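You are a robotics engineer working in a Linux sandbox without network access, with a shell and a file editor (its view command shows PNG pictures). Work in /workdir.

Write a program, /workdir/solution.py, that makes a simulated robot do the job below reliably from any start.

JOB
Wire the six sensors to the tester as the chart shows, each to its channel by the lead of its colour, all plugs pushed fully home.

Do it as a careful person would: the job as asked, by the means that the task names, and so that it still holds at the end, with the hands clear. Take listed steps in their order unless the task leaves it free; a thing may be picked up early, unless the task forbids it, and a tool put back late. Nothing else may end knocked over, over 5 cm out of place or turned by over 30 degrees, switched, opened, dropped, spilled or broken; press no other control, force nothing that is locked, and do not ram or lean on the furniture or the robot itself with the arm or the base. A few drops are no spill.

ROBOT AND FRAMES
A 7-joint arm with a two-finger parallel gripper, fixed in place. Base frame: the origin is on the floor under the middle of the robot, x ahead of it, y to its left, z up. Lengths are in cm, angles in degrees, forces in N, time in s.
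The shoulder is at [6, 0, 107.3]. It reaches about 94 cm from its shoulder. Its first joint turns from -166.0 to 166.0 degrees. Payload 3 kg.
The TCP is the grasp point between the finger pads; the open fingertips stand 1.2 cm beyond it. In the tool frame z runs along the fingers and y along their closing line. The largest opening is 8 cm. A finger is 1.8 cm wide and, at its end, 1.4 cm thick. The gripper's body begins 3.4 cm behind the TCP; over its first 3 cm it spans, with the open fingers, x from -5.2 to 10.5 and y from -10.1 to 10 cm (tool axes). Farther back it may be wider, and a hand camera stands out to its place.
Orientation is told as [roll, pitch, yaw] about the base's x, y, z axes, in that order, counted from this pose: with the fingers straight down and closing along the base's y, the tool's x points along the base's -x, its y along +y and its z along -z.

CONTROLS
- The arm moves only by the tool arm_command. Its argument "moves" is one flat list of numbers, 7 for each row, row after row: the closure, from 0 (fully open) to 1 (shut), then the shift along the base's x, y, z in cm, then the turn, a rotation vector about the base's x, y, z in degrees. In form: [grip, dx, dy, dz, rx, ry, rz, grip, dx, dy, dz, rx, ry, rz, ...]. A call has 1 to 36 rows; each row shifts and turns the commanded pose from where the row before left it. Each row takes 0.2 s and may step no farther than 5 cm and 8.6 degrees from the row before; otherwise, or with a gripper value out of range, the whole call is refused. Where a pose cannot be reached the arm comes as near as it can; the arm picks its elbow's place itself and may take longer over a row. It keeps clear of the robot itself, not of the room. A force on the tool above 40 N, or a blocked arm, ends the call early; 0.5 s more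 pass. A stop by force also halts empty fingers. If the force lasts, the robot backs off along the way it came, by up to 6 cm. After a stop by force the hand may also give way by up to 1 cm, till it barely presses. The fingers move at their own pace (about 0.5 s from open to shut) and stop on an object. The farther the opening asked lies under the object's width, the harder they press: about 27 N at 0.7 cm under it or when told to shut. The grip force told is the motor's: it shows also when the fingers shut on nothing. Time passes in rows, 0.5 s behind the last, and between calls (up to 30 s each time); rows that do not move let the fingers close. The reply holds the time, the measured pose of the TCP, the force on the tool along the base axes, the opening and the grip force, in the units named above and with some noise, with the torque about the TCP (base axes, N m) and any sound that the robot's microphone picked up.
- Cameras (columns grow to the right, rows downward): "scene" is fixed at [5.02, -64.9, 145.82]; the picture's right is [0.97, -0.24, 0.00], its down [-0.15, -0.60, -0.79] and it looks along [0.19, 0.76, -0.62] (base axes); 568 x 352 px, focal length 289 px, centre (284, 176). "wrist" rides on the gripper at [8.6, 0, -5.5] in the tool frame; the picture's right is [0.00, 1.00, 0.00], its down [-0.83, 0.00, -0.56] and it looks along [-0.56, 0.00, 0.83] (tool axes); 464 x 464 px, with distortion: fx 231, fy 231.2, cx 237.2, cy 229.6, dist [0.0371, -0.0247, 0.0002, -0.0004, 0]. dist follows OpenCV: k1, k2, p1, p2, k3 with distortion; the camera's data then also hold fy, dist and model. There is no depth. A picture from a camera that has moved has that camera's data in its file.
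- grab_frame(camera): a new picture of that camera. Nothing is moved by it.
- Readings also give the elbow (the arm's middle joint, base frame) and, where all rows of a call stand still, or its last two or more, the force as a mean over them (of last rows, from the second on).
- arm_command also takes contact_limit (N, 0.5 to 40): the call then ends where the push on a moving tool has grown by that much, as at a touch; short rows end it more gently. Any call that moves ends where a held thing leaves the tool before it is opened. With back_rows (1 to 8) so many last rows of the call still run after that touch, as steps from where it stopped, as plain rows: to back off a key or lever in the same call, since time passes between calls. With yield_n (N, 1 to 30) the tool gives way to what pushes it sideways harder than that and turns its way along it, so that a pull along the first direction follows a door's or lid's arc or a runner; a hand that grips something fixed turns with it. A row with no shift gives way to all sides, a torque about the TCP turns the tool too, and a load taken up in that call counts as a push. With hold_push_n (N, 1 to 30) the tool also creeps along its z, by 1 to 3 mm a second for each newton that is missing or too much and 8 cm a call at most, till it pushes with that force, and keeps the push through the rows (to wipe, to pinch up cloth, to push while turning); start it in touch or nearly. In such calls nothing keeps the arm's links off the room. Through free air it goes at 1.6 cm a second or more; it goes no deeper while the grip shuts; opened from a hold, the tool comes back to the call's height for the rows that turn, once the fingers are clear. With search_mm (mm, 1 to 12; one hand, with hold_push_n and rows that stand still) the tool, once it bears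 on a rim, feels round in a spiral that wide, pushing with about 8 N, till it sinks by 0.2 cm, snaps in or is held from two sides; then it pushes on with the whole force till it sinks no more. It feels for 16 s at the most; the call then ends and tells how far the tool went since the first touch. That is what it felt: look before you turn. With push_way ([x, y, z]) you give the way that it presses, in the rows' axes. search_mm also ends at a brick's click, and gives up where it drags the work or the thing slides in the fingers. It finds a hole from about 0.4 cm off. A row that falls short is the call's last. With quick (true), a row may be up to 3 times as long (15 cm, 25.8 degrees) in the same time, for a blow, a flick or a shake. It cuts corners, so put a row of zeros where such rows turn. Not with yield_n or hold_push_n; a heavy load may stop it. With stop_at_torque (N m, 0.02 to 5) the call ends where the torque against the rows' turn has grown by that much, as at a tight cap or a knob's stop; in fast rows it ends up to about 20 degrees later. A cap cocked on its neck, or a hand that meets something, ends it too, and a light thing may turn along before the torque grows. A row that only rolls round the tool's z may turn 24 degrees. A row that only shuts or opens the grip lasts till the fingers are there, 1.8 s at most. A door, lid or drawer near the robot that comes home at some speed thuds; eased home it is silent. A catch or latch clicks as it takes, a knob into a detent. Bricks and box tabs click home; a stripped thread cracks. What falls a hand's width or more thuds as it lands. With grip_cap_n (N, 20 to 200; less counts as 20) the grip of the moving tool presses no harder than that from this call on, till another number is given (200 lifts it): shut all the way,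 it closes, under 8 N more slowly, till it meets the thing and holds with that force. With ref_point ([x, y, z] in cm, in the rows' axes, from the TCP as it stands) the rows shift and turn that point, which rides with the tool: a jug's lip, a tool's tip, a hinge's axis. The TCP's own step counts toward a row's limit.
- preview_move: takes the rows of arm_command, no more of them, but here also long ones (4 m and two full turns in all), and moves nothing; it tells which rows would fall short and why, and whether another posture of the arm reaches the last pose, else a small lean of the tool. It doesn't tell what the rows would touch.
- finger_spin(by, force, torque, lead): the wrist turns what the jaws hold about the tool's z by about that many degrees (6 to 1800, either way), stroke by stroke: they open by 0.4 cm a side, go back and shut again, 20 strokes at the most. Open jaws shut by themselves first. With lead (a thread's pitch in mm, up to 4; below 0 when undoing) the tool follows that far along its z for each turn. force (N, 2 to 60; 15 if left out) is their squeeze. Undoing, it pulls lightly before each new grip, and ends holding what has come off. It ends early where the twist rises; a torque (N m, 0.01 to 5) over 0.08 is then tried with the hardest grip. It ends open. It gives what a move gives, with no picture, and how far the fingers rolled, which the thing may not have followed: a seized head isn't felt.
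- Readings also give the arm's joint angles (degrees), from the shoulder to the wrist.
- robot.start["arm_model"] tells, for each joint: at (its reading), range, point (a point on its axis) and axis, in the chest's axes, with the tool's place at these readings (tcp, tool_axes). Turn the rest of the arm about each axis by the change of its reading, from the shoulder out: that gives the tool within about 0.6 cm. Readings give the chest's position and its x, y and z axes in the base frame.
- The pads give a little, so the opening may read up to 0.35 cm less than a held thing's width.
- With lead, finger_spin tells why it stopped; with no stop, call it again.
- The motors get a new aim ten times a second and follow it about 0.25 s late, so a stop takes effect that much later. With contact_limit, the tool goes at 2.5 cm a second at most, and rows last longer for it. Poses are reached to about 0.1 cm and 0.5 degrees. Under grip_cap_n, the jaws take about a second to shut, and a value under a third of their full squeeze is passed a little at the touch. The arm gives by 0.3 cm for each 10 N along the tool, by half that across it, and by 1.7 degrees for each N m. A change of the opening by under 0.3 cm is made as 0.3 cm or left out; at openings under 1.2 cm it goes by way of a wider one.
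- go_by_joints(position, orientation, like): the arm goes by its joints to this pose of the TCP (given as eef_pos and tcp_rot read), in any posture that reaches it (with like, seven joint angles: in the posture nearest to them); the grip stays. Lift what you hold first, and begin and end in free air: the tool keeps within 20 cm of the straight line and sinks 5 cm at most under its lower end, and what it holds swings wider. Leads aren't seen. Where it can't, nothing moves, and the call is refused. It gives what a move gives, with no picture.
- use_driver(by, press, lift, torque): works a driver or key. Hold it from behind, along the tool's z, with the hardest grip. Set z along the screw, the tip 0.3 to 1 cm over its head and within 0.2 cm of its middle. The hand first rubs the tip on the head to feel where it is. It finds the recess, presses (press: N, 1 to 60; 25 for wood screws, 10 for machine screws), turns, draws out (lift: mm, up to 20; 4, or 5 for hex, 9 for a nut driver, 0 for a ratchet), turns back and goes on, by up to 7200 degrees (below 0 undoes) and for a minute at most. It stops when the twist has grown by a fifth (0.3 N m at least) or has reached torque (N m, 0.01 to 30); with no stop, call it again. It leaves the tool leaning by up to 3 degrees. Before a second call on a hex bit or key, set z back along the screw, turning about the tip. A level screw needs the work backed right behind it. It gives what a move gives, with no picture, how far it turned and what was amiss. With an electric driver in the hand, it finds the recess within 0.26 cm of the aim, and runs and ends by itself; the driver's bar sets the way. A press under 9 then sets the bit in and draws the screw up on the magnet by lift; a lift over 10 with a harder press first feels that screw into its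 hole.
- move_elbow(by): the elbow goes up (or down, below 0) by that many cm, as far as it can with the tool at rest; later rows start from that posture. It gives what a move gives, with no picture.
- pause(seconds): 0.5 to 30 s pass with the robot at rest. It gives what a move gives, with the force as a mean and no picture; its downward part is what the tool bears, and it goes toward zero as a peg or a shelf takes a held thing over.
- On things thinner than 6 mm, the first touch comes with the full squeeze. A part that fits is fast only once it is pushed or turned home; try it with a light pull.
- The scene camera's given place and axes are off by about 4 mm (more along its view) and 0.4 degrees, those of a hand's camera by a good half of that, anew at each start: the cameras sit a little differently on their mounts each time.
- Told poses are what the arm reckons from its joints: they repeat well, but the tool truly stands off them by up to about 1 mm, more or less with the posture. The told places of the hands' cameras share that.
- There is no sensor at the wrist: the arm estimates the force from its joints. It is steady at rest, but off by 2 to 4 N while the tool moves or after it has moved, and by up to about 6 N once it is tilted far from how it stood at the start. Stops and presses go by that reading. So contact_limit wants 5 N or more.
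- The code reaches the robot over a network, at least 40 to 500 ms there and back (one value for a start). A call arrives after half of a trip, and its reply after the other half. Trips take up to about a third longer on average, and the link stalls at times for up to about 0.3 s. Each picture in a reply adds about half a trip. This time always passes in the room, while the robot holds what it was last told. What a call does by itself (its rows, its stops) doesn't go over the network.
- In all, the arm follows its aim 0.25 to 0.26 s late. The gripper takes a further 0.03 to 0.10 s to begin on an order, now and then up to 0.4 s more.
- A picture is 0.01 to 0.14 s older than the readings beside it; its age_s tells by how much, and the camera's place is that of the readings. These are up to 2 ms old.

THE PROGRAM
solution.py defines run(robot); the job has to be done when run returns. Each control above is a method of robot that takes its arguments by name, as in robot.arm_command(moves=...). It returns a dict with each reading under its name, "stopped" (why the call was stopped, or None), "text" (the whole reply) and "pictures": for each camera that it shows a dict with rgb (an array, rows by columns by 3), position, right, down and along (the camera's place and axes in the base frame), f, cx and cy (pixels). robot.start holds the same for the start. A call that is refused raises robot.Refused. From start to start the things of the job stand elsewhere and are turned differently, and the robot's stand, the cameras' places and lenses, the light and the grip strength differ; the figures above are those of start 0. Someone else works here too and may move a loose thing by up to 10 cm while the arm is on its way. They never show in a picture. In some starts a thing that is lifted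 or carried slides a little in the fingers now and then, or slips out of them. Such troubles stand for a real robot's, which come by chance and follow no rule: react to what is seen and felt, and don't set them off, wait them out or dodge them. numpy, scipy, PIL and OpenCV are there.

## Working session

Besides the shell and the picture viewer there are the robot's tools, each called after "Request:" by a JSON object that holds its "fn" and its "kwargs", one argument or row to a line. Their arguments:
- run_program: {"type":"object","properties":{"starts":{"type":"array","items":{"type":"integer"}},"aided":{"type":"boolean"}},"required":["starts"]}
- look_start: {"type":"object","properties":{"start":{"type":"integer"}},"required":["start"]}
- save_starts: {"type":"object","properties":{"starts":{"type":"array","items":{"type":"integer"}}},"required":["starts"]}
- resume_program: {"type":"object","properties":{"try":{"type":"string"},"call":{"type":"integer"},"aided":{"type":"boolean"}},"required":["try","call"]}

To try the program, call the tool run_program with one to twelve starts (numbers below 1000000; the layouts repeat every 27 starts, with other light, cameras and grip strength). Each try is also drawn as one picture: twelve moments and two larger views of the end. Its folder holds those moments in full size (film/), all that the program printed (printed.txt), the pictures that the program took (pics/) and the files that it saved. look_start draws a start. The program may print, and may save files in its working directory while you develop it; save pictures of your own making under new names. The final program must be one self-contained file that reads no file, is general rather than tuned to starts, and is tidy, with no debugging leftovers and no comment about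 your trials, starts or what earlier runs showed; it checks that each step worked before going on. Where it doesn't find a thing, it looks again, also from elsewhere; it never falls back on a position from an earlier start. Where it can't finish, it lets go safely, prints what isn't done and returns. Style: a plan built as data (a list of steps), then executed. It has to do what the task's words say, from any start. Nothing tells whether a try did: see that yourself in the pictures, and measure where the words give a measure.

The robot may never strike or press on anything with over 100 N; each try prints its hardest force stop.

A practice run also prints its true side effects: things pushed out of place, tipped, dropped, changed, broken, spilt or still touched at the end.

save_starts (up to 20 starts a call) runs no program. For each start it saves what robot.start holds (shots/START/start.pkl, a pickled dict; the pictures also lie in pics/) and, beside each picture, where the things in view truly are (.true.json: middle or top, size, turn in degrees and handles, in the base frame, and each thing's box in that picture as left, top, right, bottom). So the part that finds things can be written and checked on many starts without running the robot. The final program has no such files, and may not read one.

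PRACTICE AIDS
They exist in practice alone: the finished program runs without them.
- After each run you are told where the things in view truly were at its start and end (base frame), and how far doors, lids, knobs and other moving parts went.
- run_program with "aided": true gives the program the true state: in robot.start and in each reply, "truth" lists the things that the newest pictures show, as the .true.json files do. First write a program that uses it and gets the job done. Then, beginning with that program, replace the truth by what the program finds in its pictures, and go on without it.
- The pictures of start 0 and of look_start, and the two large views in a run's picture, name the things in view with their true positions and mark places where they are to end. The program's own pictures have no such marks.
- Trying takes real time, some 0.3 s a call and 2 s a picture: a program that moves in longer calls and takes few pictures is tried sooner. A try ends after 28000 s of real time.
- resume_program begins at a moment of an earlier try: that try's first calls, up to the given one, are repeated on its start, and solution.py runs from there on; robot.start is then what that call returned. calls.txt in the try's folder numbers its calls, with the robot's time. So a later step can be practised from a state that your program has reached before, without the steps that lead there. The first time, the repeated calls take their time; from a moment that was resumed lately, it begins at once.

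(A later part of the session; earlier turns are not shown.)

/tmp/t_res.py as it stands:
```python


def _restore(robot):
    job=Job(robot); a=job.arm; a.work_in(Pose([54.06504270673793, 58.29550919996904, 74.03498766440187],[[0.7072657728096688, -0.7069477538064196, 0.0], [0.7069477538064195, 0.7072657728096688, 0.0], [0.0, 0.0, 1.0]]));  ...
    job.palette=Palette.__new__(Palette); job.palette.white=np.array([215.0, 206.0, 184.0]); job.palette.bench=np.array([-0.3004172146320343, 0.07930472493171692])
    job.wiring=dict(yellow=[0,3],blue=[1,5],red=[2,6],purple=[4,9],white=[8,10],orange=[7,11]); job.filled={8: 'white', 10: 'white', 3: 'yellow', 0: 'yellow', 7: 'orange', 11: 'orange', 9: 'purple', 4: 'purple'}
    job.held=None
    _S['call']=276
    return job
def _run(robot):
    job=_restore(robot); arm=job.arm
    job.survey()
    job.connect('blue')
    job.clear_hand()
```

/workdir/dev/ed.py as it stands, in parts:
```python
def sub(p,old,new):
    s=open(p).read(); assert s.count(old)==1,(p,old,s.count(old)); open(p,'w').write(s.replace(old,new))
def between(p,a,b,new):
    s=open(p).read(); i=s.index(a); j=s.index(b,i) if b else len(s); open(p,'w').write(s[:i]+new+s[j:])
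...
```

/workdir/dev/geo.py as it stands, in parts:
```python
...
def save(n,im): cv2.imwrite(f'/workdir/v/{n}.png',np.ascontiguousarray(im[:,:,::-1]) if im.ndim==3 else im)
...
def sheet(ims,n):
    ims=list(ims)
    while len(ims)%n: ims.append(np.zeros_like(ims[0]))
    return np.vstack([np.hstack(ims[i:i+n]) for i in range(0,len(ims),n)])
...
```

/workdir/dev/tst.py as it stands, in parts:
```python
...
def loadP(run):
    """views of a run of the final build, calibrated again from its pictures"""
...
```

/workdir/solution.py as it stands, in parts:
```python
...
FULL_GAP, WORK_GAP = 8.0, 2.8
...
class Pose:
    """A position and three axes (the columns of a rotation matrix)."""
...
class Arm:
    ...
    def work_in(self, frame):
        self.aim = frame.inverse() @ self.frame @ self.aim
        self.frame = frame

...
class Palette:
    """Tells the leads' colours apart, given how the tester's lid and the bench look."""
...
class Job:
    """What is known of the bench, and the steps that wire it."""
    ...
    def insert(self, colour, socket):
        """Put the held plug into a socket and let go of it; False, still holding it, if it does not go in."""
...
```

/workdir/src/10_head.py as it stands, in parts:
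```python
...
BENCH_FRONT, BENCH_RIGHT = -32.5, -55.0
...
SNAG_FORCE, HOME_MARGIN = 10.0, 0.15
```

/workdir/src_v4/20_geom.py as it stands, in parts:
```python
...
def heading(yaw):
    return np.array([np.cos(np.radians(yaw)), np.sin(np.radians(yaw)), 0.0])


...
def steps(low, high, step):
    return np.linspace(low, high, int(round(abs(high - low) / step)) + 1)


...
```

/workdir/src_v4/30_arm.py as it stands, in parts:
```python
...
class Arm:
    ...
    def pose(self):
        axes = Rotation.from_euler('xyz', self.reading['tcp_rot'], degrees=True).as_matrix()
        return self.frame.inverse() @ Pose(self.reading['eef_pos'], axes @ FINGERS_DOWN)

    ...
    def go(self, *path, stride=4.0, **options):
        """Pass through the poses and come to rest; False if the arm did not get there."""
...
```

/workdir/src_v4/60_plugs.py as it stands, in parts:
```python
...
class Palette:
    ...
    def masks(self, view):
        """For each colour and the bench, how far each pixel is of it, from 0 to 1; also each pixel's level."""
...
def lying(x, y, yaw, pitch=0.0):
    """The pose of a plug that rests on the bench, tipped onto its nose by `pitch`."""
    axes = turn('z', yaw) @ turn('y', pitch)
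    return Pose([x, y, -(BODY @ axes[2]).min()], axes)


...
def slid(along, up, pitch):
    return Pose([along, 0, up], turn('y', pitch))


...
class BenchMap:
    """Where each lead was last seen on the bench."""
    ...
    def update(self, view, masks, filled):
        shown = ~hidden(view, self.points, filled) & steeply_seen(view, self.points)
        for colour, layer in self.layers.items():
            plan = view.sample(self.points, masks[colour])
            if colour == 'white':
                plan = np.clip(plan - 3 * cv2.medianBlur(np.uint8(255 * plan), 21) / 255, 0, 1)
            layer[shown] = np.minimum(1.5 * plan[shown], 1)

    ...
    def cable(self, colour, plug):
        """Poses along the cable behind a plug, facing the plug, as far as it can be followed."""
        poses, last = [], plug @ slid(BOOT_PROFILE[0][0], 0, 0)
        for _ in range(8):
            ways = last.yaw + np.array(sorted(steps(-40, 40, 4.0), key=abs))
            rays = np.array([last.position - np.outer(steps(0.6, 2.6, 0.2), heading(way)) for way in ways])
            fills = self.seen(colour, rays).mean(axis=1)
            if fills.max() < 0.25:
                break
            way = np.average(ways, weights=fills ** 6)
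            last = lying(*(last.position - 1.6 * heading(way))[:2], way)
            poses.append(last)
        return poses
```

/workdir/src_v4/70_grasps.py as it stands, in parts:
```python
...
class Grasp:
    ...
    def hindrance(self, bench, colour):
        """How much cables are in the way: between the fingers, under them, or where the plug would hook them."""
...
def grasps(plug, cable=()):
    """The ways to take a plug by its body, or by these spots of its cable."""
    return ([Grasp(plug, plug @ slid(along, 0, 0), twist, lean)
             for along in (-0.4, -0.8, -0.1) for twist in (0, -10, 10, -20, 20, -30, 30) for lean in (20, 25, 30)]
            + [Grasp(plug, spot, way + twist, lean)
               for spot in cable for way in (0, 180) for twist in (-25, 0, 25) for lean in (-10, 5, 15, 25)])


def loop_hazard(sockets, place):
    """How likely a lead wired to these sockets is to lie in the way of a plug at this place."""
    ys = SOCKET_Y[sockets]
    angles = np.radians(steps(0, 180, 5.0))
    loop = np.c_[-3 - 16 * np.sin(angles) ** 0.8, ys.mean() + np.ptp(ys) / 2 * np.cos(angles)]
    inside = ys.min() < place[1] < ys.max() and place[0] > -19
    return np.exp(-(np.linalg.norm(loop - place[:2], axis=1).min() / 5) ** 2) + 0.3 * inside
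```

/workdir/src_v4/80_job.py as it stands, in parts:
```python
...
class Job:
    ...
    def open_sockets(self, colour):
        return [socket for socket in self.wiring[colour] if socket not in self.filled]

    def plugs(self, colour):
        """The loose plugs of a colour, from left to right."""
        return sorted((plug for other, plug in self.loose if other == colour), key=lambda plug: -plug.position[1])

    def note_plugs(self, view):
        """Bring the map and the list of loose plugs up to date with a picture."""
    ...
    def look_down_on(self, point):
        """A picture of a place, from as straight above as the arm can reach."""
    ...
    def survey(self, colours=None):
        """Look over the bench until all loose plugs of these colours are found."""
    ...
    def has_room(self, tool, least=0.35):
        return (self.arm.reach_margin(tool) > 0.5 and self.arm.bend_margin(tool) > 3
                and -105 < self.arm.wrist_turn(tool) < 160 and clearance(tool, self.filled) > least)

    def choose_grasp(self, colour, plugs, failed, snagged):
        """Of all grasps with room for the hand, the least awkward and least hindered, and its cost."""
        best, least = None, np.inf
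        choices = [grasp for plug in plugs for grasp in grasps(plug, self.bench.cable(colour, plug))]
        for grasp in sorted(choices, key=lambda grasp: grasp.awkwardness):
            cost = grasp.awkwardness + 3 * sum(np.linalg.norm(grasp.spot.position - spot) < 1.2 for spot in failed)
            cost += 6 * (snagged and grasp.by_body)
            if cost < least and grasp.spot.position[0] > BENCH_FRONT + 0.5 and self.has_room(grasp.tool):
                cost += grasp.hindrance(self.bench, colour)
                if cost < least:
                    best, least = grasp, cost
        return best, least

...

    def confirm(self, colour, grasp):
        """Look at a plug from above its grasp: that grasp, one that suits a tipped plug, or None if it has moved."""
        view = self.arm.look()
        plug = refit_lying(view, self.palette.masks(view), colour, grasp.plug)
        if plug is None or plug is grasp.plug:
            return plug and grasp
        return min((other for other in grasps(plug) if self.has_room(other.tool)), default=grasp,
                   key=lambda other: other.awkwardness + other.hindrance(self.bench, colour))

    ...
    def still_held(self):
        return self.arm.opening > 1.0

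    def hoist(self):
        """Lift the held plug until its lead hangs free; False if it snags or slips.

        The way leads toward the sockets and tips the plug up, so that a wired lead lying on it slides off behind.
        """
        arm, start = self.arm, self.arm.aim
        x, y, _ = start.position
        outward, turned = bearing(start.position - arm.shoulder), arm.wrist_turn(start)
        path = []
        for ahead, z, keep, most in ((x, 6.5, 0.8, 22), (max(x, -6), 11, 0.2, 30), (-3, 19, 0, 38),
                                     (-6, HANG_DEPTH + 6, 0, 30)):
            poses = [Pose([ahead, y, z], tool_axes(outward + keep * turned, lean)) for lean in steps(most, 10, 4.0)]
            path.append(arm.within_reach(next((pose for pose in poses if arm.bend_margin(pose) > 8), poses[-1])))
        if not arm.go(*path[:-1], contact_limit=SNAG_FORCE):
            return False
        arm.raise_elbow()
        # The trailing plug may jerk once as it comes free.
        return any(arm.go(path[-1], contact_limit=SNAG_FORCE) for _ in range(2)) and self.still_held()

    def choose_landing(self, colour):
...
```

View /workdir/v/a.png

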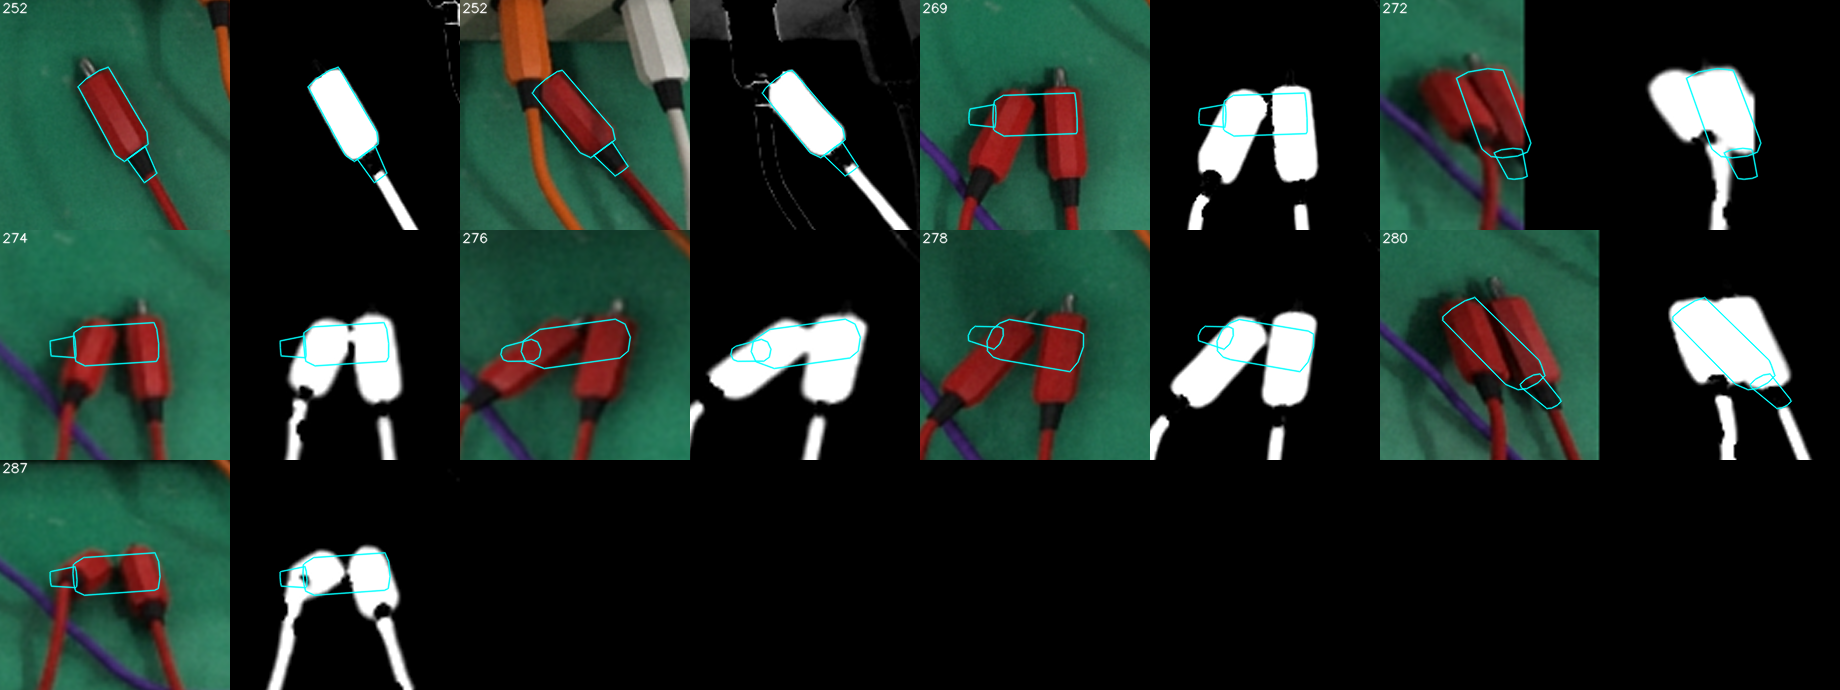

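```bash
cd /workdir; grep -n grab_frame runs/021_start54021/calls.txt | sed -n '57,60p'; awk '$1>=208 && $1<=228' runs/021_start54021/calls.txt; ls runs/021_start54021/film; cat dev/lg dev/sm; dev/mk; cp -r src src_v5
```

```text
210:210 580.6 s grab_frame
212:212 583.7 s grab_frame
223:223 637.6 s grab_frame
225:225 640.4 s grab_frame
208 576.4 s grab_frame
209 580.4 s arm_command
210 580.6 s grab_frame
211 583.4 s arm_command
212 583.7 s grab_frame
213 587.4 s arm_command
214 589.9 s arm_command
215 591.4 s arm_command
216 599.7 s arm_command
217 611.5 s arm_command
218 613.0 s arm_command
219 631.6 s arm_command
220 632.9 s arm_command
221 634.6 s arm_command
222 637.3 s arm_command
223 637.6 s grab_frame
224 640.2 s arm_command
225 640.4 s grab_frame
226 642.2 s arm_command
227 645.5 s arm_command
228 645.7 s grab_frame
00_0s.png
01_37s.png
02_62s.png
03_114s.png
04_151s.png
05_225s.png
06_283s.png
07_397s.png
08_511s.png
09_716s.png
10_843s.png
11_968s.png
#!/bin/sh
# lg RUN [from to]
awk -v a=${2:-0} -v b=${3:-9999} '$1>=a && $1<=b || !($1 ~ /^[0-9]+$/)' /workdir/runs/$1/o.txt | sed -E 's/stopped in row [0-9]+: //; s/it sank and bears again, or is held from two si[a-z,; ]*/sank /; s/the force on the tool changed by as much as was ask[a-z ]*/touch/; s/the force on the tool passed its limit at/STOP/; s/,0\.70 / /g; s/ p-?0\)/)/g; s/ r-?0\)/)/g; s/^ *([0-9]+) +[0-9.]+/\1/; s/(fit_held|still_lies)\(.*\) ->/\1/; s/ +$//' | grep -v -E 'is_home|(take|insert|still_lies|hoist\(\) ->|carry\([0-9]+\) ->)( ->)? True' | cut -c1-150
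#!/usr/bin/env python3
# sm RUNPREFIX : unusual events only, and the true end state
import sys,re,glob,os
sys.path.insert(0,'/workdir/dev')
from tst import loadV,true_plugs,SOCKETS,np
for d in sorted(glob.glob(f'/workdir/runs/{sys.argv[1]}*'),key=lambda d:int(d.split('start')[1])):
    L=open(d+'/o.txt').read().split('\n'); out=[]; col=''; last=''; EL={l.split()[0] for l in open(d+'/e.txt') if l[0].isdigit()} if os.path.exists(d+'/e.txt') else set()
    for l in L:
        m=re.match(r' *(\d+) +[\d.]+ +(.*)',l)
        if not m:
            if l.strip() and not l.startswith(' '): out.append(l.strip()[:150])
            continue
        n,t=m.groups()
        t=re.sub(r'stopped in row \d+: ','',t).replace('the force on the tool changed by as much as was asked','touch').replace('the force on the tool passed its limit at','STOP').replace(',0.70 ',' ')
        t=re.sub(r' [pr]-?0\)',')',t); t=re.sub(r'(\d+\.\d)\d(?=[, ])',r'\1',t) if t[:3]!='fit' and t[0]!='*' else t; t=re.sub(r' +',' ',t).strip(); t=re.sub(r'touch.*','touch',t); t=re.sub(r'(STOP \d+).*',r'\1',t)
        if t.startswith('connect ->'):
            if 'False' in t: out.append('CONNECT FAILED')
            continue
        if t.startswith('connect'): col=t[8:-1]; out.append(f'\n  {n} {col.upper()}'); continue
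        if t.startswith('inspect ->'):
            if 'False' in t: out.append('DOUBT')
            continue
        if t.startswith('inspect'): out.append(f'\n  {n} INSPECT'); continue
        if t.startswith('take('):
            c=float(re.search(r' c([\d.]+)',t)[1]); last=t[t.index('G('):-1]
            if c>2.5: out.append(f'{n} {last}'); last=''
            continue
        if t.startswith('refit_lying') and re.search(r'P\([^)]*\)',t)[0]==t.split('-> ')[1]: continue
        if 'OOR' in t and n in EL or t.startswith('J[') and n in EL: continue
        if t.startswith('fit_held'):
            v=[float(x) for x in re.findall(r'-?[\d.]+',t.split('->')[1])]
            if abs(v[0])>0.45 or abs(v[1]+0.05)>0.3 or abs(v[2])>4 or v[3]<0.75: out.append(f'{n} hold{v}')
            continue
        if t.startswith('fit_seated'):
            r=t.split('-> ')[1]
            if r=='None' or float(r)>0.08: out.append(f'{n} {t[4:]}')
            continue
        if t.startswith('* take') and 'touch' not in t and 'STOP' not in t and 'OOR' not in t and 1.1<float(re.search(r'gap ([\d.]+)',t)[1])<1.48: continue
        if t.startswith('* push') and 'STOP' not in t and 'OOR' not in t and ('snap' in t or 'touch' not in t): continue
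        if t.endswith('True') or t.startswith(('insert(','choose_landing','is_home','order','end','lay_down')) or (t.startswith('survey') and not col): continue
        if t.startswith('take ->'): t+=' '+last
        t=re.sub(r'^(refit_lying|free_place|measure_hold)\(.*\) ->',r'\1',t)
        t=re.sub(r' F\[.*?\] gap [\d.]+ g\d+ OOR',' OOR',t); t=re.sub(r'the force on the tool changed.*','touch',t); t=re.sub(r'the held thing left.*','SLIP',t); t=re.sub(r'it sank and bears.*;','',t); t=re.sub(r'T\((.*?) ',lambda m:'T('+','.join(f'{float(x):.1f}' for x in m[1].split(','))+' ',t)
        out.append(f'{n} {t}' if t!='go_by_joints' else 'gj')
    txt='; '.join(out); txt=re.sub(r'(\n  \d+ [A-Z]+; (?:gj; )*)+(\n|$)',r'\2',txt+'; ')
    S={}
    for v in loadV(os.path.basename(d))[-14:]:
        if 'inspect' in v.tag:
            for c,p,y,t in true_plugs(v):
                s=int(np.linalg.norm(SOCKETS-p,axis=1).argmin())
                if np.linalg.norm(SOCKETS[s]-p)<3: S[s]=(c[0],p[0],t)
    xs=[S[s][1] for s in S]
    print(os.path.basename(d),L[-2].split()[:2],open(d+'/printed.txt').read().strip()[-80:],''.join(S[s][0] if s in S else '-' for s in range(12)),f'x {min(xs):.2f}..{max(xs):.2f}' if xs else '',txt[:int(sys.argv[2]) if len(sys.argv)>2 else 1100])
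```

Request:
{"fn": "run_program", "kwargs": {
  "starts": [54021],
  "aided": true
}}

```text
start 54021: the program ran to its end; ended at 986 s after 347 calls; force stops 0; side effects: none; picture: runs/022_start54021/film.png
truly, at the start (base frame, cm): yellow lead middle [4.5, 52.2, 74.3]; yellow plug middle [12.3, 61.9, 74.7], turned -56.0 degrees; yellow plug middle [16.3, 56.1, 74.7], turned -55.0 degrees; blue lead middle [-7.8, 61.2, 74.2]; blue plug middle [0.4, 70.5, 74.7], turned -58.0 degrees; blue plug middle [4.2, 64.6, 74.7], turned -58.0 degrees; red lead middle [37.2, 39.4, 74.3]; red plug middle [37.5, 51.8, 74.7], turned -18.0 degrees; red plug middle [44.2, 49.7, 74.7], turned -18.0 degrees; purple lead middle [16.6, 58.9, 74.3]; purple plug middle [25.5, 67.6, 74.7], turned -62.0 degrees; purple plug middle [28.8, 61.4, 74.7], turned -62.0 degrees; white lead middle [33.4, 19.3, 74.1]; white plug middle [41.7, 28.6, 74.7], turned -58.0 degrees; white plug middle [45.3, 22.6, 74.7], turned -58.0 degrees; orange lead middle [38.4, 27.7, 74.9]
truly, at the end (base frame, cm): yellow lead middle [16.0, 66.1, 75.7]; yellow plug middle [31.1, 65.0, 78.2], turned -45.0 degrees; yellow plug middle [15.5, 80.6, 78.1], turned 135.0 degrees; blue lead middle [21.9, 60.0, 76.1]; blue plug middle [20.1, 76.0, 78.2], turned -45.0 degrees; blue plug middle [37.3, 58.8, 78.2], turned -45.0 degrees; red lead middle [25.0, 56.8, 76.5]; red plug middle [40.4, 55.7, 78.2], turned 135.0 degrees; red plug middle [24.8, 71.3, 78.2], turned 135.0 degrees; purple lead middle [37.0, 45.8, 75.8]; purple plug middle [34.2, 61.9, 78.2], turned -45.0 degrees; purple plug middle [52.9, 43.2, 78.2], turned -46.0 degrees; white lead middle [43.9, 36.4, 75.8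]; white plug middle [46.7, 49.5, 78.2], turned -45.0 degrees; white plug middle [57.6, 38.5, 78.2], turned -45.0 degrees; orange lead middle [47.4, 35.7, 75.9]
```

```bash
cd /workdir; dev/sm 022 3000; dev/lg 022_start54021 205 250
```

```text
022_start54021 ['347', '985.9']  ybrypbr-wpw- x -1.58..-1.43 
  33 ORANGE; gj; 52 hold[0.04, -0.02, -6.0, 0.91]; 
  77 WHITE; 95 hold[0.02, -0.1, -7.83, 0.78]; gj; 
  160 YELLOW; 188 survey([yellow]); 195 refit_lying P(-20.9,39.3,1.0 y79 p14); 
  207 RED; 216 * hoist T(-5.4,-3.1,45.2 y14 l32) F[1.3,-1.2,-6.3] gap 1.29 g42 touch; 217 * hoist T(-5.5,-3.0,46.3 y13 l31) F[0.1,-0.3,1.2] gap 1.29 g42 touch; 217 hoist() -> False; 217 sink(); 218 * sink T(-10.8,-3.0,2.9 y13 l15) F[0.6,-0.2,0.6] gap 1.29 g42 touch; 222 survey([red]); 231 G(P(-13.1,-4.6 y30) -8.9 c6.1 y23 l5); 235 * take T(-21.0,-8.7,1.5 y23 l5) F[0.9,0.9,0.3] gap 0.30 g42; 235 free_place P(-20.0,5.4 y30); gj; 275 hold[0.16, 0.47, -17.56, 0.86]; 275 measure_hold False; 275 insert -> False; 275 free_place P(-20.0,7.8 y0); gj; 
207   fit_seated(yellow,0) -> -0.07
207 connect -> True
207 connect(red)
209  take(red,G(P(-6.33,-2.90 y34) -0.4 c0.6 y14 l20))
211   refit_lying(red,P(-6.33,-2.90 y34)) -> P(-6.33,-2.90 y34)
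214   * take T(-6.66,-3.04,1.63 y14 l20) F[0.0,-0.9,1.8] gap 1.32 g42
216   * hoist T(-5.42,-3.06,45.20 y14 l32) F[1.3,-1.2,-6.3] gap 1.29 g42  touch
217   * hoist T(-5.52,-3.03,46.33 y13 l31) F[0.1,-0.3,1.2] gap 1.29 g42  touch
217  hoist() -> False
217  sink()
218   * sink T(-10.79,-3.01,2.93 y13 l15) F[0.6,-0.2,0.6] gap 1.29 g42  touch
222  survey([red])
231  survey -> True
231  take(red,G(P(-13.12,-4.60 y30) -8.9 c6.1 y23 l5))
235   * take T(-20.99,-8.74,1.46 y23 l5) F[0.9,0.9,0.3] gap 0.30 g42
235  lay_down(red,P(-13.12,-4.60 y30))
235   free_place(red,P(-13.12,-4.60 y30)) -> P(-20.00,5.40 y30)
241  take(red,G(P(-19.24,3.57 y10) -0.4 c0.0 y10 l20))
243   refit_lying(red,P(-19.24,3.57 y10)) -> P(-19.24,3.57 y10)
246   * take T(-19.59,3.51,1.55 y10 l20) F[1.2,0.1,0.2] gap 1.29 g42
248   * hoist T(-3.04,3.47,19.09 y24 l38) F[0.7,-0.7,-0.3] gap 1.29 g42    OOR
248   J[46,24,12,125,-36,-6,22]
```

```bash
cd /workdir; cat dev/ed.py; grep -ho 'take(.*' runs/01[2-9]*/o.txt | grep -o ' c[0-9.]*' | tr -d ' c' | sort -n | awk '{a[NR]=$1} END{print NR; for(i=NR-40;i<=NR;i++) printf "%s ", a[i]}'; echo; grep -h -A1 'hoist.*touch' runs/01[4-9]*/o.txt | cut -c1-110 | head -50
```

```text
def sub(p,old,new):
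    s=open(p).read(); assert s.count(old)==1,(p,old,s.count(old)); open(p,'w').write(s.replace(old,new))
def between(p,a,b,new):
    s=open(p).read(); i=s.index(a); j=s.index(b,i) if b else len(s); open(p,'w').write(s[:i]+new+s[j:])
H='src/10_head.py'; A='src/30_arm.py'; J='src/80_job.py'; P='src/60_plugs.py'; G='src/70_grasps.py'
792
5.5 5.5 5.6 5.6 5.7 5.7 5.7 5.7 5.7 5.7 5.7 5.7 5.7 5.8 5.8 5.8 5.8 5.9 5.9 5.9 5.9 5.9 5.9 6.0 6.0 6.0 6.1 6.1 6.1 6.1 6.2 6.4 6.5 6.5 6.7 6.7 6.8 7.5 13.2 14.7 16.6 
```

```bash
cd /workdir; grep -E 'take\(.* c1[0-9]\.' runs/01[2-9]*/o.txt | cut -c1-160; grep -E 'hoist.*(touch|False)' runs/01[2-9]*/o.txt | cut -c6-130 | head -40
```

```text
runs/018_start20027/o.txt: 169  457.0  take(red,G(P(-16.55,-19.80,0.70 y0 p-0) -0.4 c13.2 y0 l20 r0))
runs/018_start20027/o.txt: 180  492.0  take(red,G(P(-10.12,-20.07,0.70 y-36 p-0) -0.8 c14.7 y-66 l20 r0))
runs/018_start20027/o.txt: 191  526.4  take(red,G(P(-10.51,-19.63,0.70 y-35 p-0) -0.4 c16.6 y-35 l20 r0))
012_start0/o.txt: 197  562.3  hoist() -> False
012_start0/o.txt: 211  597.5  hoist() -> False
013_start31/o.txt: 206  582.8  hoist() -> False
015_start11519/o.txt: 121  321.7  hoist() -> False
015_start7777/o.txt: 237  712.5  hoist() -> False
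015_start9058/o.txt: 189  591.9  hoist() -> False
015_start9058/o.txt: 263  831.9  hoist() -> False
018_start20027/o.txt: 175  478.3  hoist() -> False
018_start20027/o.txt: 186  512.4  hoist() -> False
```

```bash
cd /workdir; python3 - <<'E'
exec(open('dev/ed.py').read())
sub(P,'''            poses.append(last)
        return poses
''','''            poses.append(last)
        return poses

    def stretches(self, colour):
        """Poses along whatever shows of a cable, a little way from the thickest lump of its colour."""
        layer = self.layers[colour]
        lump = self.points.reshape(-1, 3)[cv2.GaussianBlur(layer, (0, 0), 0.7 / self.STEP).argmax()]
        ways = steps(-90, 80, 10.0)
        lines = np.array([np.outer(steps(-1.6, 1.6, 0.2), heading(way)) for way in ways])
        poses = []
        for point in sorted(self.points[layer > 0.5], key=lambda point: abs(np.linalg.norm(point - lump) - 6)):
            if len(poses) < 12 and all(np.linalg.norm(point - pose.position) > 1.5 for pose in poses):
                fills = self.seen(colour, point + lines).mean(axis=1)
                if fills.max() > max(0.45, 2.5 * np.median(fills)):
                    poses.append(lying(*point[:2], ways[fills.argmax()]))
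        return poses
''')
sub(G,'''def loop_hazard(''','''def blind_grasps(stretches):
    """The ways to shift a lead by these stretches of its cable, each with a plug imagined just ahead of it."""
    return [grasp for spot in stretches for grasp in grasps(spot @ slid(4, 0, 0), [spot]) if not grasp.by_body]


def loop_hazard(''')
between(J,'    def choose_grasp(','    def confirm(','''    def choose_grasp(self, colour, choices, failed, snagged):
        """Of the grasps with room for the hand, the least awkward and least hindered, and its cost."""
        best, least = None, np.inf
        for grasp in sorted(choices, key=lambda grasp: grasp.awkwardness):
            cost = grasp.awkwardness + 3 * sum(np.linalg.norm(grasp.spot.position - spot) < 1.2 for spot in failed)
            cost += 6 * (snagged and grasp.by_body)
            if cost < least and grasp.spot.position[0] > BENCH_FRONT + 0.5 and self.has_room(grasp.tool):
                cost += grasp.hindrance(self.bench, colour)
                if cost < least:
                    best, least = grasp, cost
        return best, least

    def find_grasp(self, colour, failed, snagged):
        """Look closely at a lead's loose plugs and choose a grasp, at need anywhere on its cable; None if none."""
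        def best(plugs):
            choices = [grasp for plug in plugs for grasp in grasps(plug, self.bench.cable(colour, plug))]
            return self.choose_grasp(colour, choices, failed, snagged)

        seen = []
        for _ in range(5):
            if not self.plugs(colour):
                self.survey([colour])
            close = [plug for plug in self.plugs(colour)
                     if any(np.linalg.norm(plug.position - place) < 5 for place in seen)]
            grasp, cost = best(close)
            others = [plug for plug in self.plugs(colour) if plug not in close]
            if cost < 1.5 or not others:
                break
            seen.append(min(others, key=lambda plug: best([plug])[1]).position)
            self.note_plugs(self.look_down_on(seen[-1]))
        if cost > 9 and len(self.open_sockets(colour)) == 2:
            blind, blind_cost = self.choose_grasp(colour, blind_grasps(self.bench.stretches(colour)), failed, snagged)
            return blind if blind_cost + 3 < cost else grasp
        return grasp

''')
sub(J,'''        # The trailing plug may jerk once as it comes free.
        return any(arm.go(path[-1], contact_limit=SNAG_FORCE) for _ in range(2)) and self.still_held()
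''','''        # The trailing plug may jerk as it comes free; only a pull that lasts through a second try is a snag.
        for tries in range(4):
            if arm.go(path[-1], contact_limit=SNAG_FORCE):
                return self.still_held()
            if tries and np.linalg.norm(arm.force) > SNAG_FORCE / 2:
                break
        return False
''')
E
cd dev; python3 - <<'E'
from tst import *
V={v.call:v for v in loadP('021_start54021')}
filled={0:1,3:1,4:1,9:1,8:1,10:1,7:1,11:1}
b=BenchMap()
for c in (252,267,269,272,274,276,278,280,282,285,287): b.update(V[c],V[c].pal.masks(V[c]),filled)
ims=[]
for col in ('red','blue','white','purple','orange','yellow'):
    t=time.time(); S=b.stretches(col); G=blind_grasps(S); print(col,len(S),len(G),round(time.time()-t,2))
    im=cv2.cvtColor(np.uint8(b.layers[col]*160),cv2.COLOR_GRAY2RGB); im=cv2.resize(im,None,fx=1.6,fy=1.6)
    px=lambda p:tuple(int(x) for x in (((p-b.points[0,0])/b.STEP+0.5)*1.6)[1::-1])
    for s in S: cv2.line(im,px(s([-0.6,0,0])),px(s([0.6,0,0])),(255,255,0),2)
    ims.append(np.ascontiguousarray(im[::-1,::-1]))
save('a',sheet(ims,2))
E
```

```text
red 12 288 0.09
blue 12 288 0.1
white 12 288 0.09
purple 12 288 0.09
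orange 12 288 0.1
yellow 12 288 0.09
```

View /workdir/v/a.png

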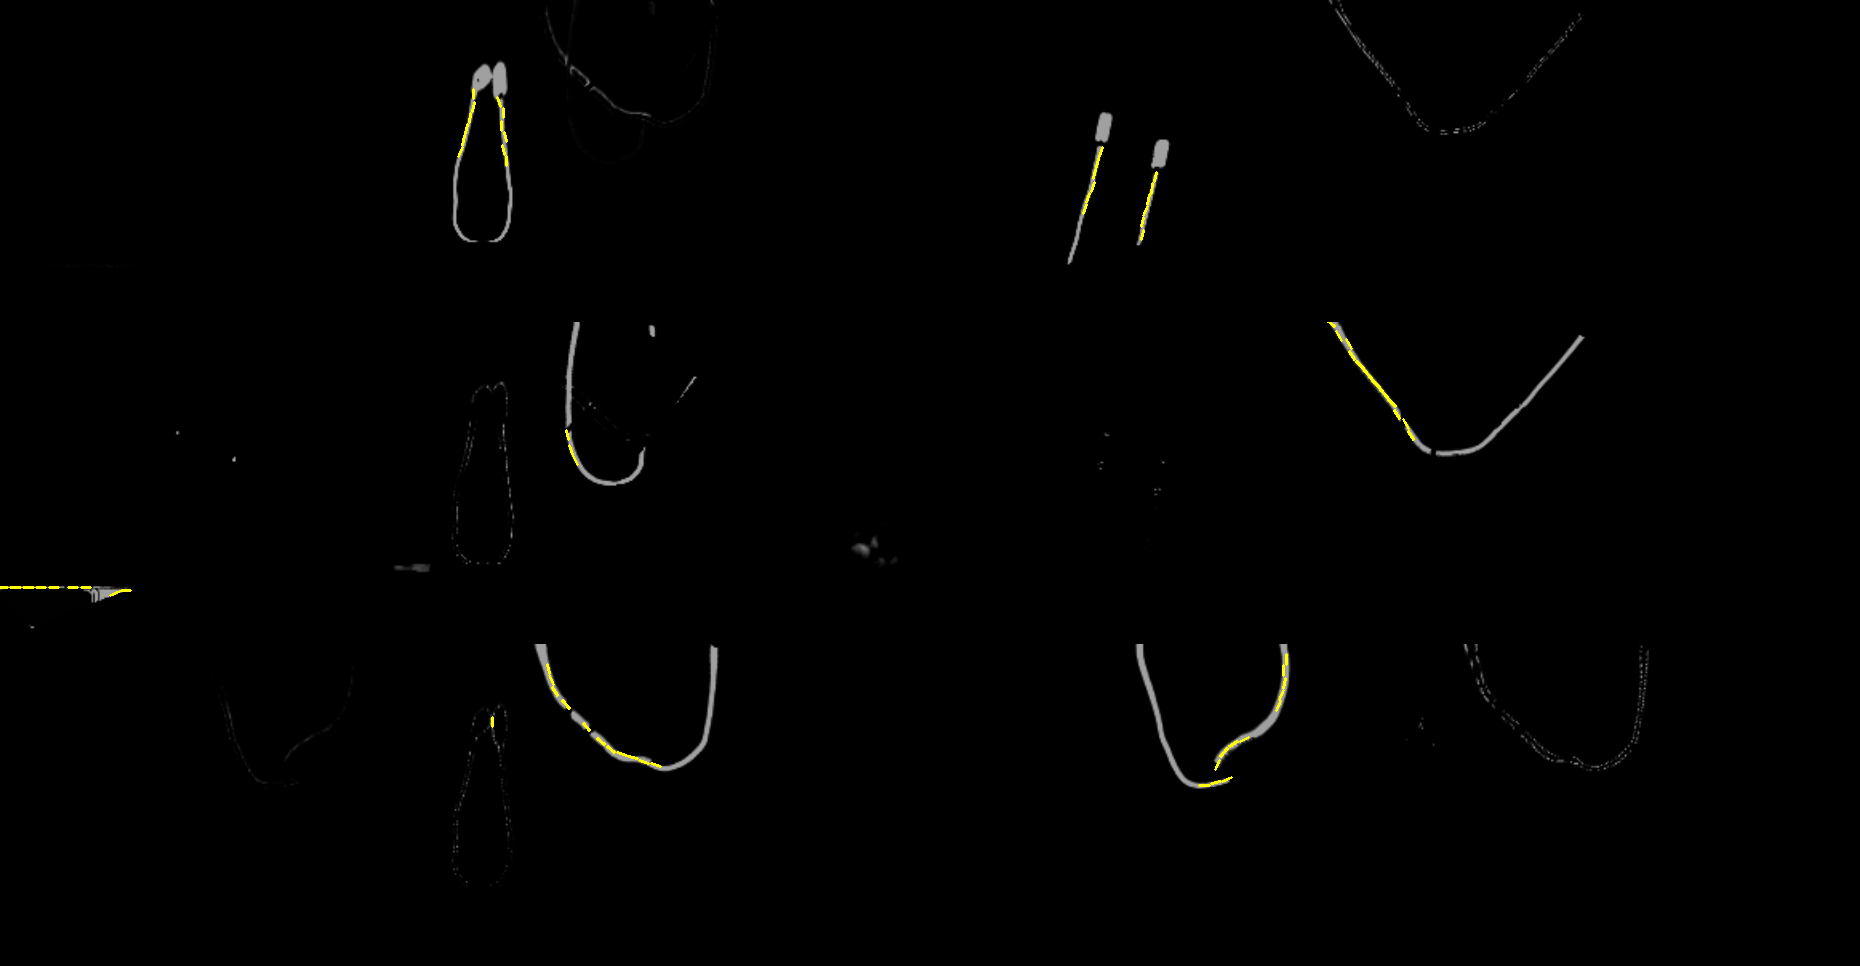

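```bash
cd /workdir; python3 - <<'E'
exec(open('dev/ed.py').read())
sub(P,'''        layer = self.layers[colour]
        lump =''','''        layer = np.maximum(self.layers[colour] - self.others(colour, self.points), 0)
        layer[self.points[..., 0] < BENCH_FRONT + 1.5] = 0
        lump =''')
E
cat > dev/rp <<'E'
#!/usr/bin/env python3
# rp RUN "filled dict" bodyfile CALL : resume version for a run of the final build
import sys,os; sys.path.insert(0,'/workdir/dev')
from tst import *
v=loadP(sys.argv[1])[0]
L=lambda p:f'Pose({p.position.tolist()},{p.axes.tolist()})'
code=f'''

def _restore(robot):
    job=Job(robot); a=job.arm; a.work_in({L(v.frame)}); a.mount={L(v.mount)}; a.gap=WORK_GAP
    job.palette=Palette.__new__(Palette); job.palette.white=np.array({v.pal.white.tolist()}); job.palette.bench=np.array({v.pal.bench.tolist()})
    job.wiring=dict(yellow=[0,3],blue=[1,5],red=[2,6],purple=[4,9],white=[8,10],orange=[7,11]); job.filled={sys.argv[2]}
    _S['call']={sys.argv[4]}
    return job
def _run(robot):
    job=_restore(robot); arm=job.arm
'''+''.join('    '+l for l in open(sys.argv[3]))
open('/tmp/t_res.py','w').write(code); os.system('/workdir/dev/mk /tmp/t_res.py')
E
chmod +x dev/rp; printf "job.connect('red')\njob.clear_hand()\narm.look()\n" > /tmp/body.py
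dev/rp 021_start54021 "{0:'yellow',3:'yellow',4:'purple',9:'purple',8:'white',10:'white',7:'orange',11:'orange'}" /tmp/body.py 223; tail -12 solution.py | cut -c1-150
```

```text
def _restore(robot):
    job=Job(robot); a=job.arm; a.work_in(Pose([40.049279363753726, 58.20638870340777, 73.99894848560669],[[0.7062950673559054, -0.7079175642888916, 0.
    job.palette=Palette.__new__(Palette); job.palette.white=np.array([190.0, 182.0, 157.0]); job.palette.bench=np.array([-0.3038981556892395, 0.089763
    job.wiring=dict(yellow=[0,3],blue=[1,5],red=[2,6],purple=[4,9],white=[8,10],orange=[7,11]); job.filled={0:'yellow',3:'yellow',4:'purple',9:'purple
    _S['call']=223
    return job
def _run(robot):
    job=_restore(robot); arm=job.arm
    job.connect('red')
    job.clear_hand()
    arm.look()
```

Request:
{"fn": "resume_program", "kwargs": {
  "try": "021_start54021",
  "call": 223,
  "aided": true
}}

```text
start 54021: the program ran to its end; ended at 834 s after 74 calls; force stops 0; side effects: none; picture: runs/023_start54021/film.png
truly, at the start (base frame, cm): yellow lead middle [4.5, 52.2, 74.3]; yellow plug middle [12.3, 61.9, 74.7], turned -56.0 degrees; yellow plug middle [16.3, 56.1, 74.7], turned -55.0 degrees; blue lead middle [-7.8, 61.2, 74.2]; blue plug middle [0.4, 70.5, 74.7], turned -58.0 degrees; blue plug middle [4.2, 64.6, 74.7], turned -58.0 degrees; red lead middle [37.2, 39.4, 74.3]; red plug middle [37.5, 51.8, 74.7], turned -18.0 degrees; red plug middle [44.2, 49.7, 74.7], turned -18.0 degrees; purple lead middle [16.6, 58.9, 74.3]; purple plug middle [25.5, 67.6, 74.7], turned -62.0 degrees; purple plug middle [28.8, 61.4, 74.7], turned -62.0 degrees; white lead middle [33.4, 19.3, 74.1]; white plug middle [41.7, 28.6, 74.7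], turned -58.0 degrees; white plug middle [45.3, 22.6, 74.7], turned -58.0 degrees; orange lead middle [38.4, 27.7, 74.9]
truly, at the end (base frame, cm): yellow lead middle [16.0, 66.1, 75.8]; yellow plug middle [31.1, 65.0, 78.2], turned -45.0 degrees; yellow plug middle [15.5, 80.7, 78.2], turned 135.0 degrees; blue lead middle [-6.3, 63.1, 74.3]; blue plug middle [2.7, 72.7, 74.7], turned -57.0 degrees; blue plug middle [5.3, 65.5, 74.7], turned -57.0 degrees; red lead middle [25.9, 55.7, 75.7]; red plug middle [24.8, 71.3, 78.2], turned -45.0 degrees; red plug middle [40.4, 55.7, 78.2], turned -45.0 degrees; purple lead middle [37.0, 45.7, 75.9]; purple plug middle [34.2, 61.9, 78.2], turned -45.0 degrees; purple plug middle [52.9, 43.2, 78.2], turned -45.0 degrees; white lead middle [43.9, 36.4, 75.7]; white plug middle [46.7, 49.5, 78.2], turned -45.0 degrees; white plug middle [57.6, 38.5, 78.2], turned -45.0 degrees; orange lead middle [47.2, 35.8, 75.9]
```

```bash
cd /workdir; ls runs | tail -3; dev/lg 023_start54021 0 999; diff -r src src_v5
```

```text
021_start54025
022_start54021
023_start54021
223 connect(red)
223  survey([red])
240  survey -> False
240  take(red,G(P(-15.64,-0.57 y-20) -4.0 c5.5 y-20 l5))
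244   * take T(-19.39,0.81,1.38 y-20 l5) F[-0.1,-0.1,1.2] gap 0.26 g42
244  lay_down(red,P(-15.64,-0.57 y-20))
244   free_place(red,P(-15.64,-0.57 y-20)) -> P(-22.00,7.43 y-10)
252  take(red,G(P(-16.74,7.53 y-33) -0.4 c0.0 y-33 l20))
254   refit_lying(red,P(-16.74,7.53 y-33)) -> P(-16.94,7.59,1.12 y-33 p16)
257   * take T(-17.05,7.65,2.20 y-33 l3) F[0.8,0.7,0.7] gap 1.29 g42
259   * hoist T(-2.98,7.71,18.98 y27 l38) F[0.6,-0.0,-0.8] gap 1.29 g42    OOR
259   J[51,26,12,123,-26,-6,15]
262  choose_landing(red) -> [2,[-25.0,-10.0,0.0]]
264  * connect T(-19.35,-9.04,48.94 y10 l20) F[-0.3,-0.7,-0.5] gap 1.29 g42    OOR
264  J[39,-30,13,130,8,59,-6]
267  insert(red,2)
268    fit_held [[0.44,-0.24,-3.65],0.88]
268   measure_hold(red,2) -> True
270    * push T(-2.13,20.08,5.34 y0 l16) F[-3.0,1.6,1.1] gap 1.29 g42 snap touch
271   push(2) -> True
275   fit_seated(red,2) -> -0.06
277  go_by_joints
279  take(red,G(P(-22.42,-9.43 y-87) -0.4 c0.0 y-87 l20))
281   refit_lying(red,P(-22.42,-9.43 y-87)) -> P(-22.42,-9.43 y-87)
284   * take T(-22.42,-8.95,1.60 y-87 l20) F[-0.1,0.4,0.4] gap 1.29 g42
285  insert(red,6)
286    fit_held [[0.35,-0.11,0.51],0.87]
286   measure_hold(red,6) -> True
288    * push T(-2.11,-2.02,5.10 y0 l20) F[-2.8,0.8,0.4] gap 1.29 g42 snap touch
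289   push(6) -> True
293   go_by_joints
295   fit_seated(red,6) -> -0.08
295 connect -> True
297 end
diff -r src/60_plugs.py src_v5/60_plugs.py
267,281d266
< 
<     def stretches(self, colour):
<         """Poses along whatever shows of a cable, a little way from the thickest lump of its colour."""
<         layer = np.maximum(self.layers[colour] - self.others(colour, self.points), 0)
<         layer[self.points[..., 0] < BENCH_FRONT + 1.5] = 0
<         lump = self.points.reshape(-1, 3)[cv2.GaussianBlur(layer, (0, 0), 0.7 / self.STEP).argmax()]
<         ways = steps(-90, 80, 10.0)
<         lines = np.array([np.outer(steps(-1.6, 1.6, 0.2), heading(way)) for way in ways])
<         poses = []
<         for point in sorted(self.points[layer > 0.5], key=lambda point: abs(np.linalg.norm(point - lump) - 6)):
<             if len(poses) < 12 and all(np.linalg.norm(point - pose.position) > 1.5 for pose in poses):
<                 fills = self.seen(colour, point + lines).mean(axis=1)
<                 if fills.max() > max(0.45, 2.5 * np.median(fills)):
<                     poses.append(lying(*point[:2], ways[fills.argmax()]))
<         return poses
diff -r src/70_grasps.py src_v5/70_grasps.py
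68,72d67
< def blind_grasps(stretches):
<     """The ways to shift a lead by these stretches of its cable, each with a plug imagined just ahead of it."""
<     return [grasp for spot in stretches for grasp in grasps(spot @ slid(4, 0, 0), [spot]) if not grasp.by_body]
< 
< 
diff -r src/80_job.py src_v5/80_job.py
140,141c140,141
<     def choose_grasp(self, colour, choices, failed, snagged):
<         """Of the grasps with room for the hand, the least awkward and least hindered, and its cost."""
---
>     def choose_grasp(self, colour, plugs, failed, snagged):
>         """Of all grasps with room for the hand, the least awkward and least hindered, and its cost."""
142a143
>         choices = [grasp for plug in plugs for grasp in grasps(plug, self.bench.cable(colour, plug))]
153,157c154
<         """Look closely at a lead's loose plugs and choose a grasp, at need anywhere on its cable; None if none."""
<         def best(plugs):
<             choices = [grasp for plug in plugs for grasp in grasps(plug, self.bench.cable(colour, plug))]
<             return self.choose_grasp(colour, choices, failed, snagged)
< 
---
>         """Look closely at the loose plugs of a lead and choose a grasp; None if there is none."""
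164c161
<             grasp, cost = best(close)
---
>             grasp, cost = self.choose_grasp(colour, close, failed, snagged)
168c165
<             seen.append(min(others, key=lambda plug: best([plug])[1]).position)
---
>             seen.append(min(others, key=lambda plug: self.choose_grasp(colour, [plug], failed, snagged)[1]).position)
170,172d166
<         if cost > 9 and len(self.open_sockets(colour)) == 2:
<             blind, blind_cost = self.choose_grasp(colour, blind_grasps(self.bench.stretches(colour)), failed, snagged)
<             return blind if blind_cost + 3 < cost else grasp
287,293c281,282
<         # The trailing plug may jerk as it comes free; only a pull that lasts through a second try is a snag.
<         for tries in range(4):
<             if arm.go(path[-1], contact_limit=SNAG_FORCE):
<                 return self.still_held()
<             if tries and np.linalg.norm(arm.force) > SNAG_FORCE / 2:
<                 break
<         return False
---
>         # The trailing plug may jerk once as it comes free.
>         return any(arm.go(path[-1], contact_limit=SNAG_FORCE) for _ in range(2)) and self.still_held()
```

View /workdir/runs/023_start54021/film.png

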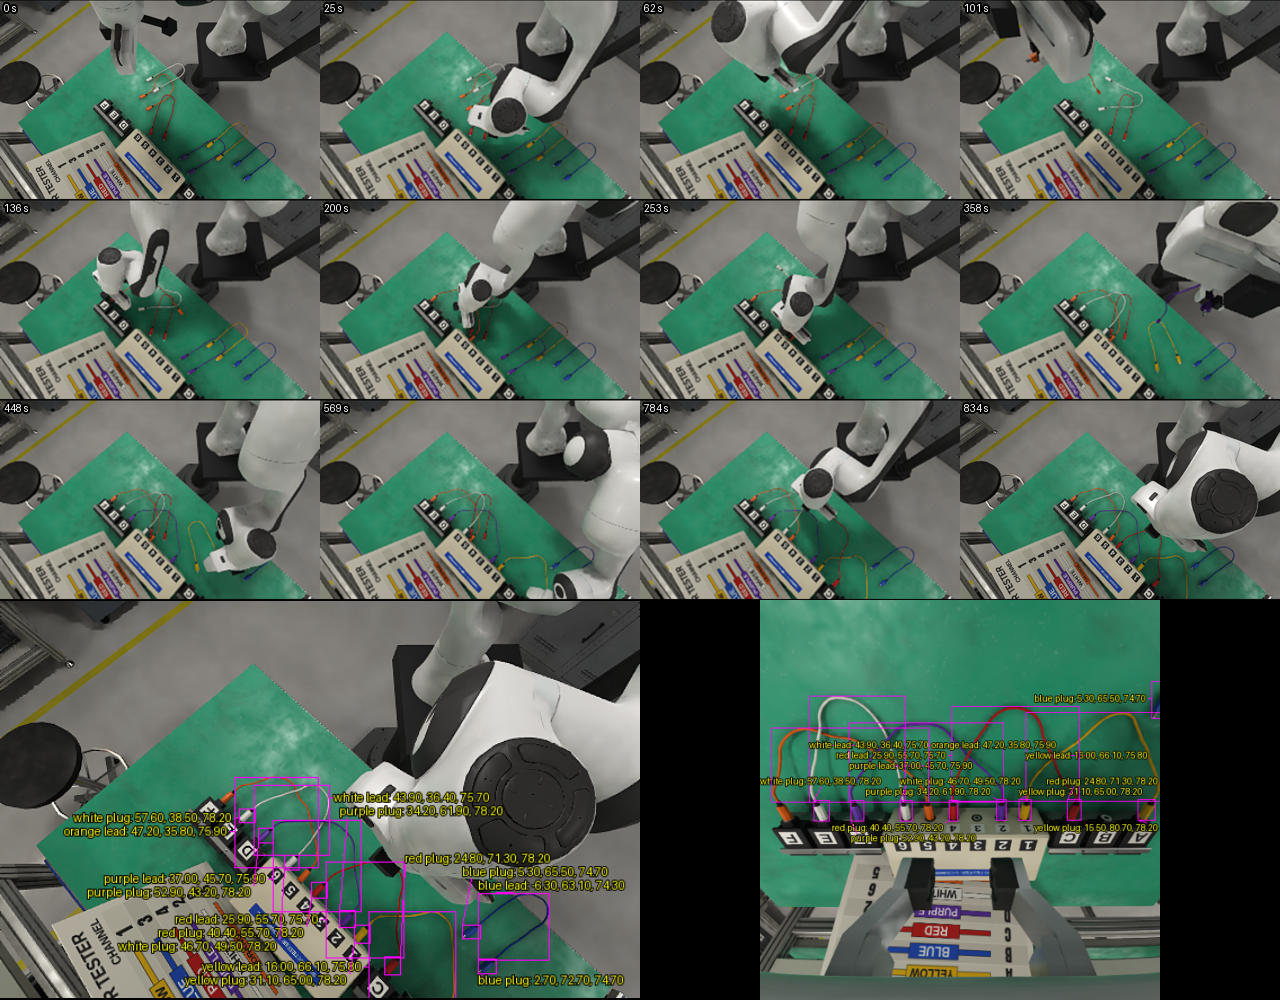

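```bash
cd /workdir; cat src/[1-9]*.py > solution.py; python3 -c "import solution" && rm -rf __pycache__; awk 'length>120{print FILENAME": "FNR}' solution.py; python3 -m pyflakes solution.py 2>&1 | head; grep -n -E "open\(|pickle|truth|_log" solution.py; md5sum solution.py; ls runs | grep -c start675; cp -r src src_v6
```

```text
python3.13: No module named pyflakes
50c0c0c0323b706e92bff071a5336524  solution.py
0
```

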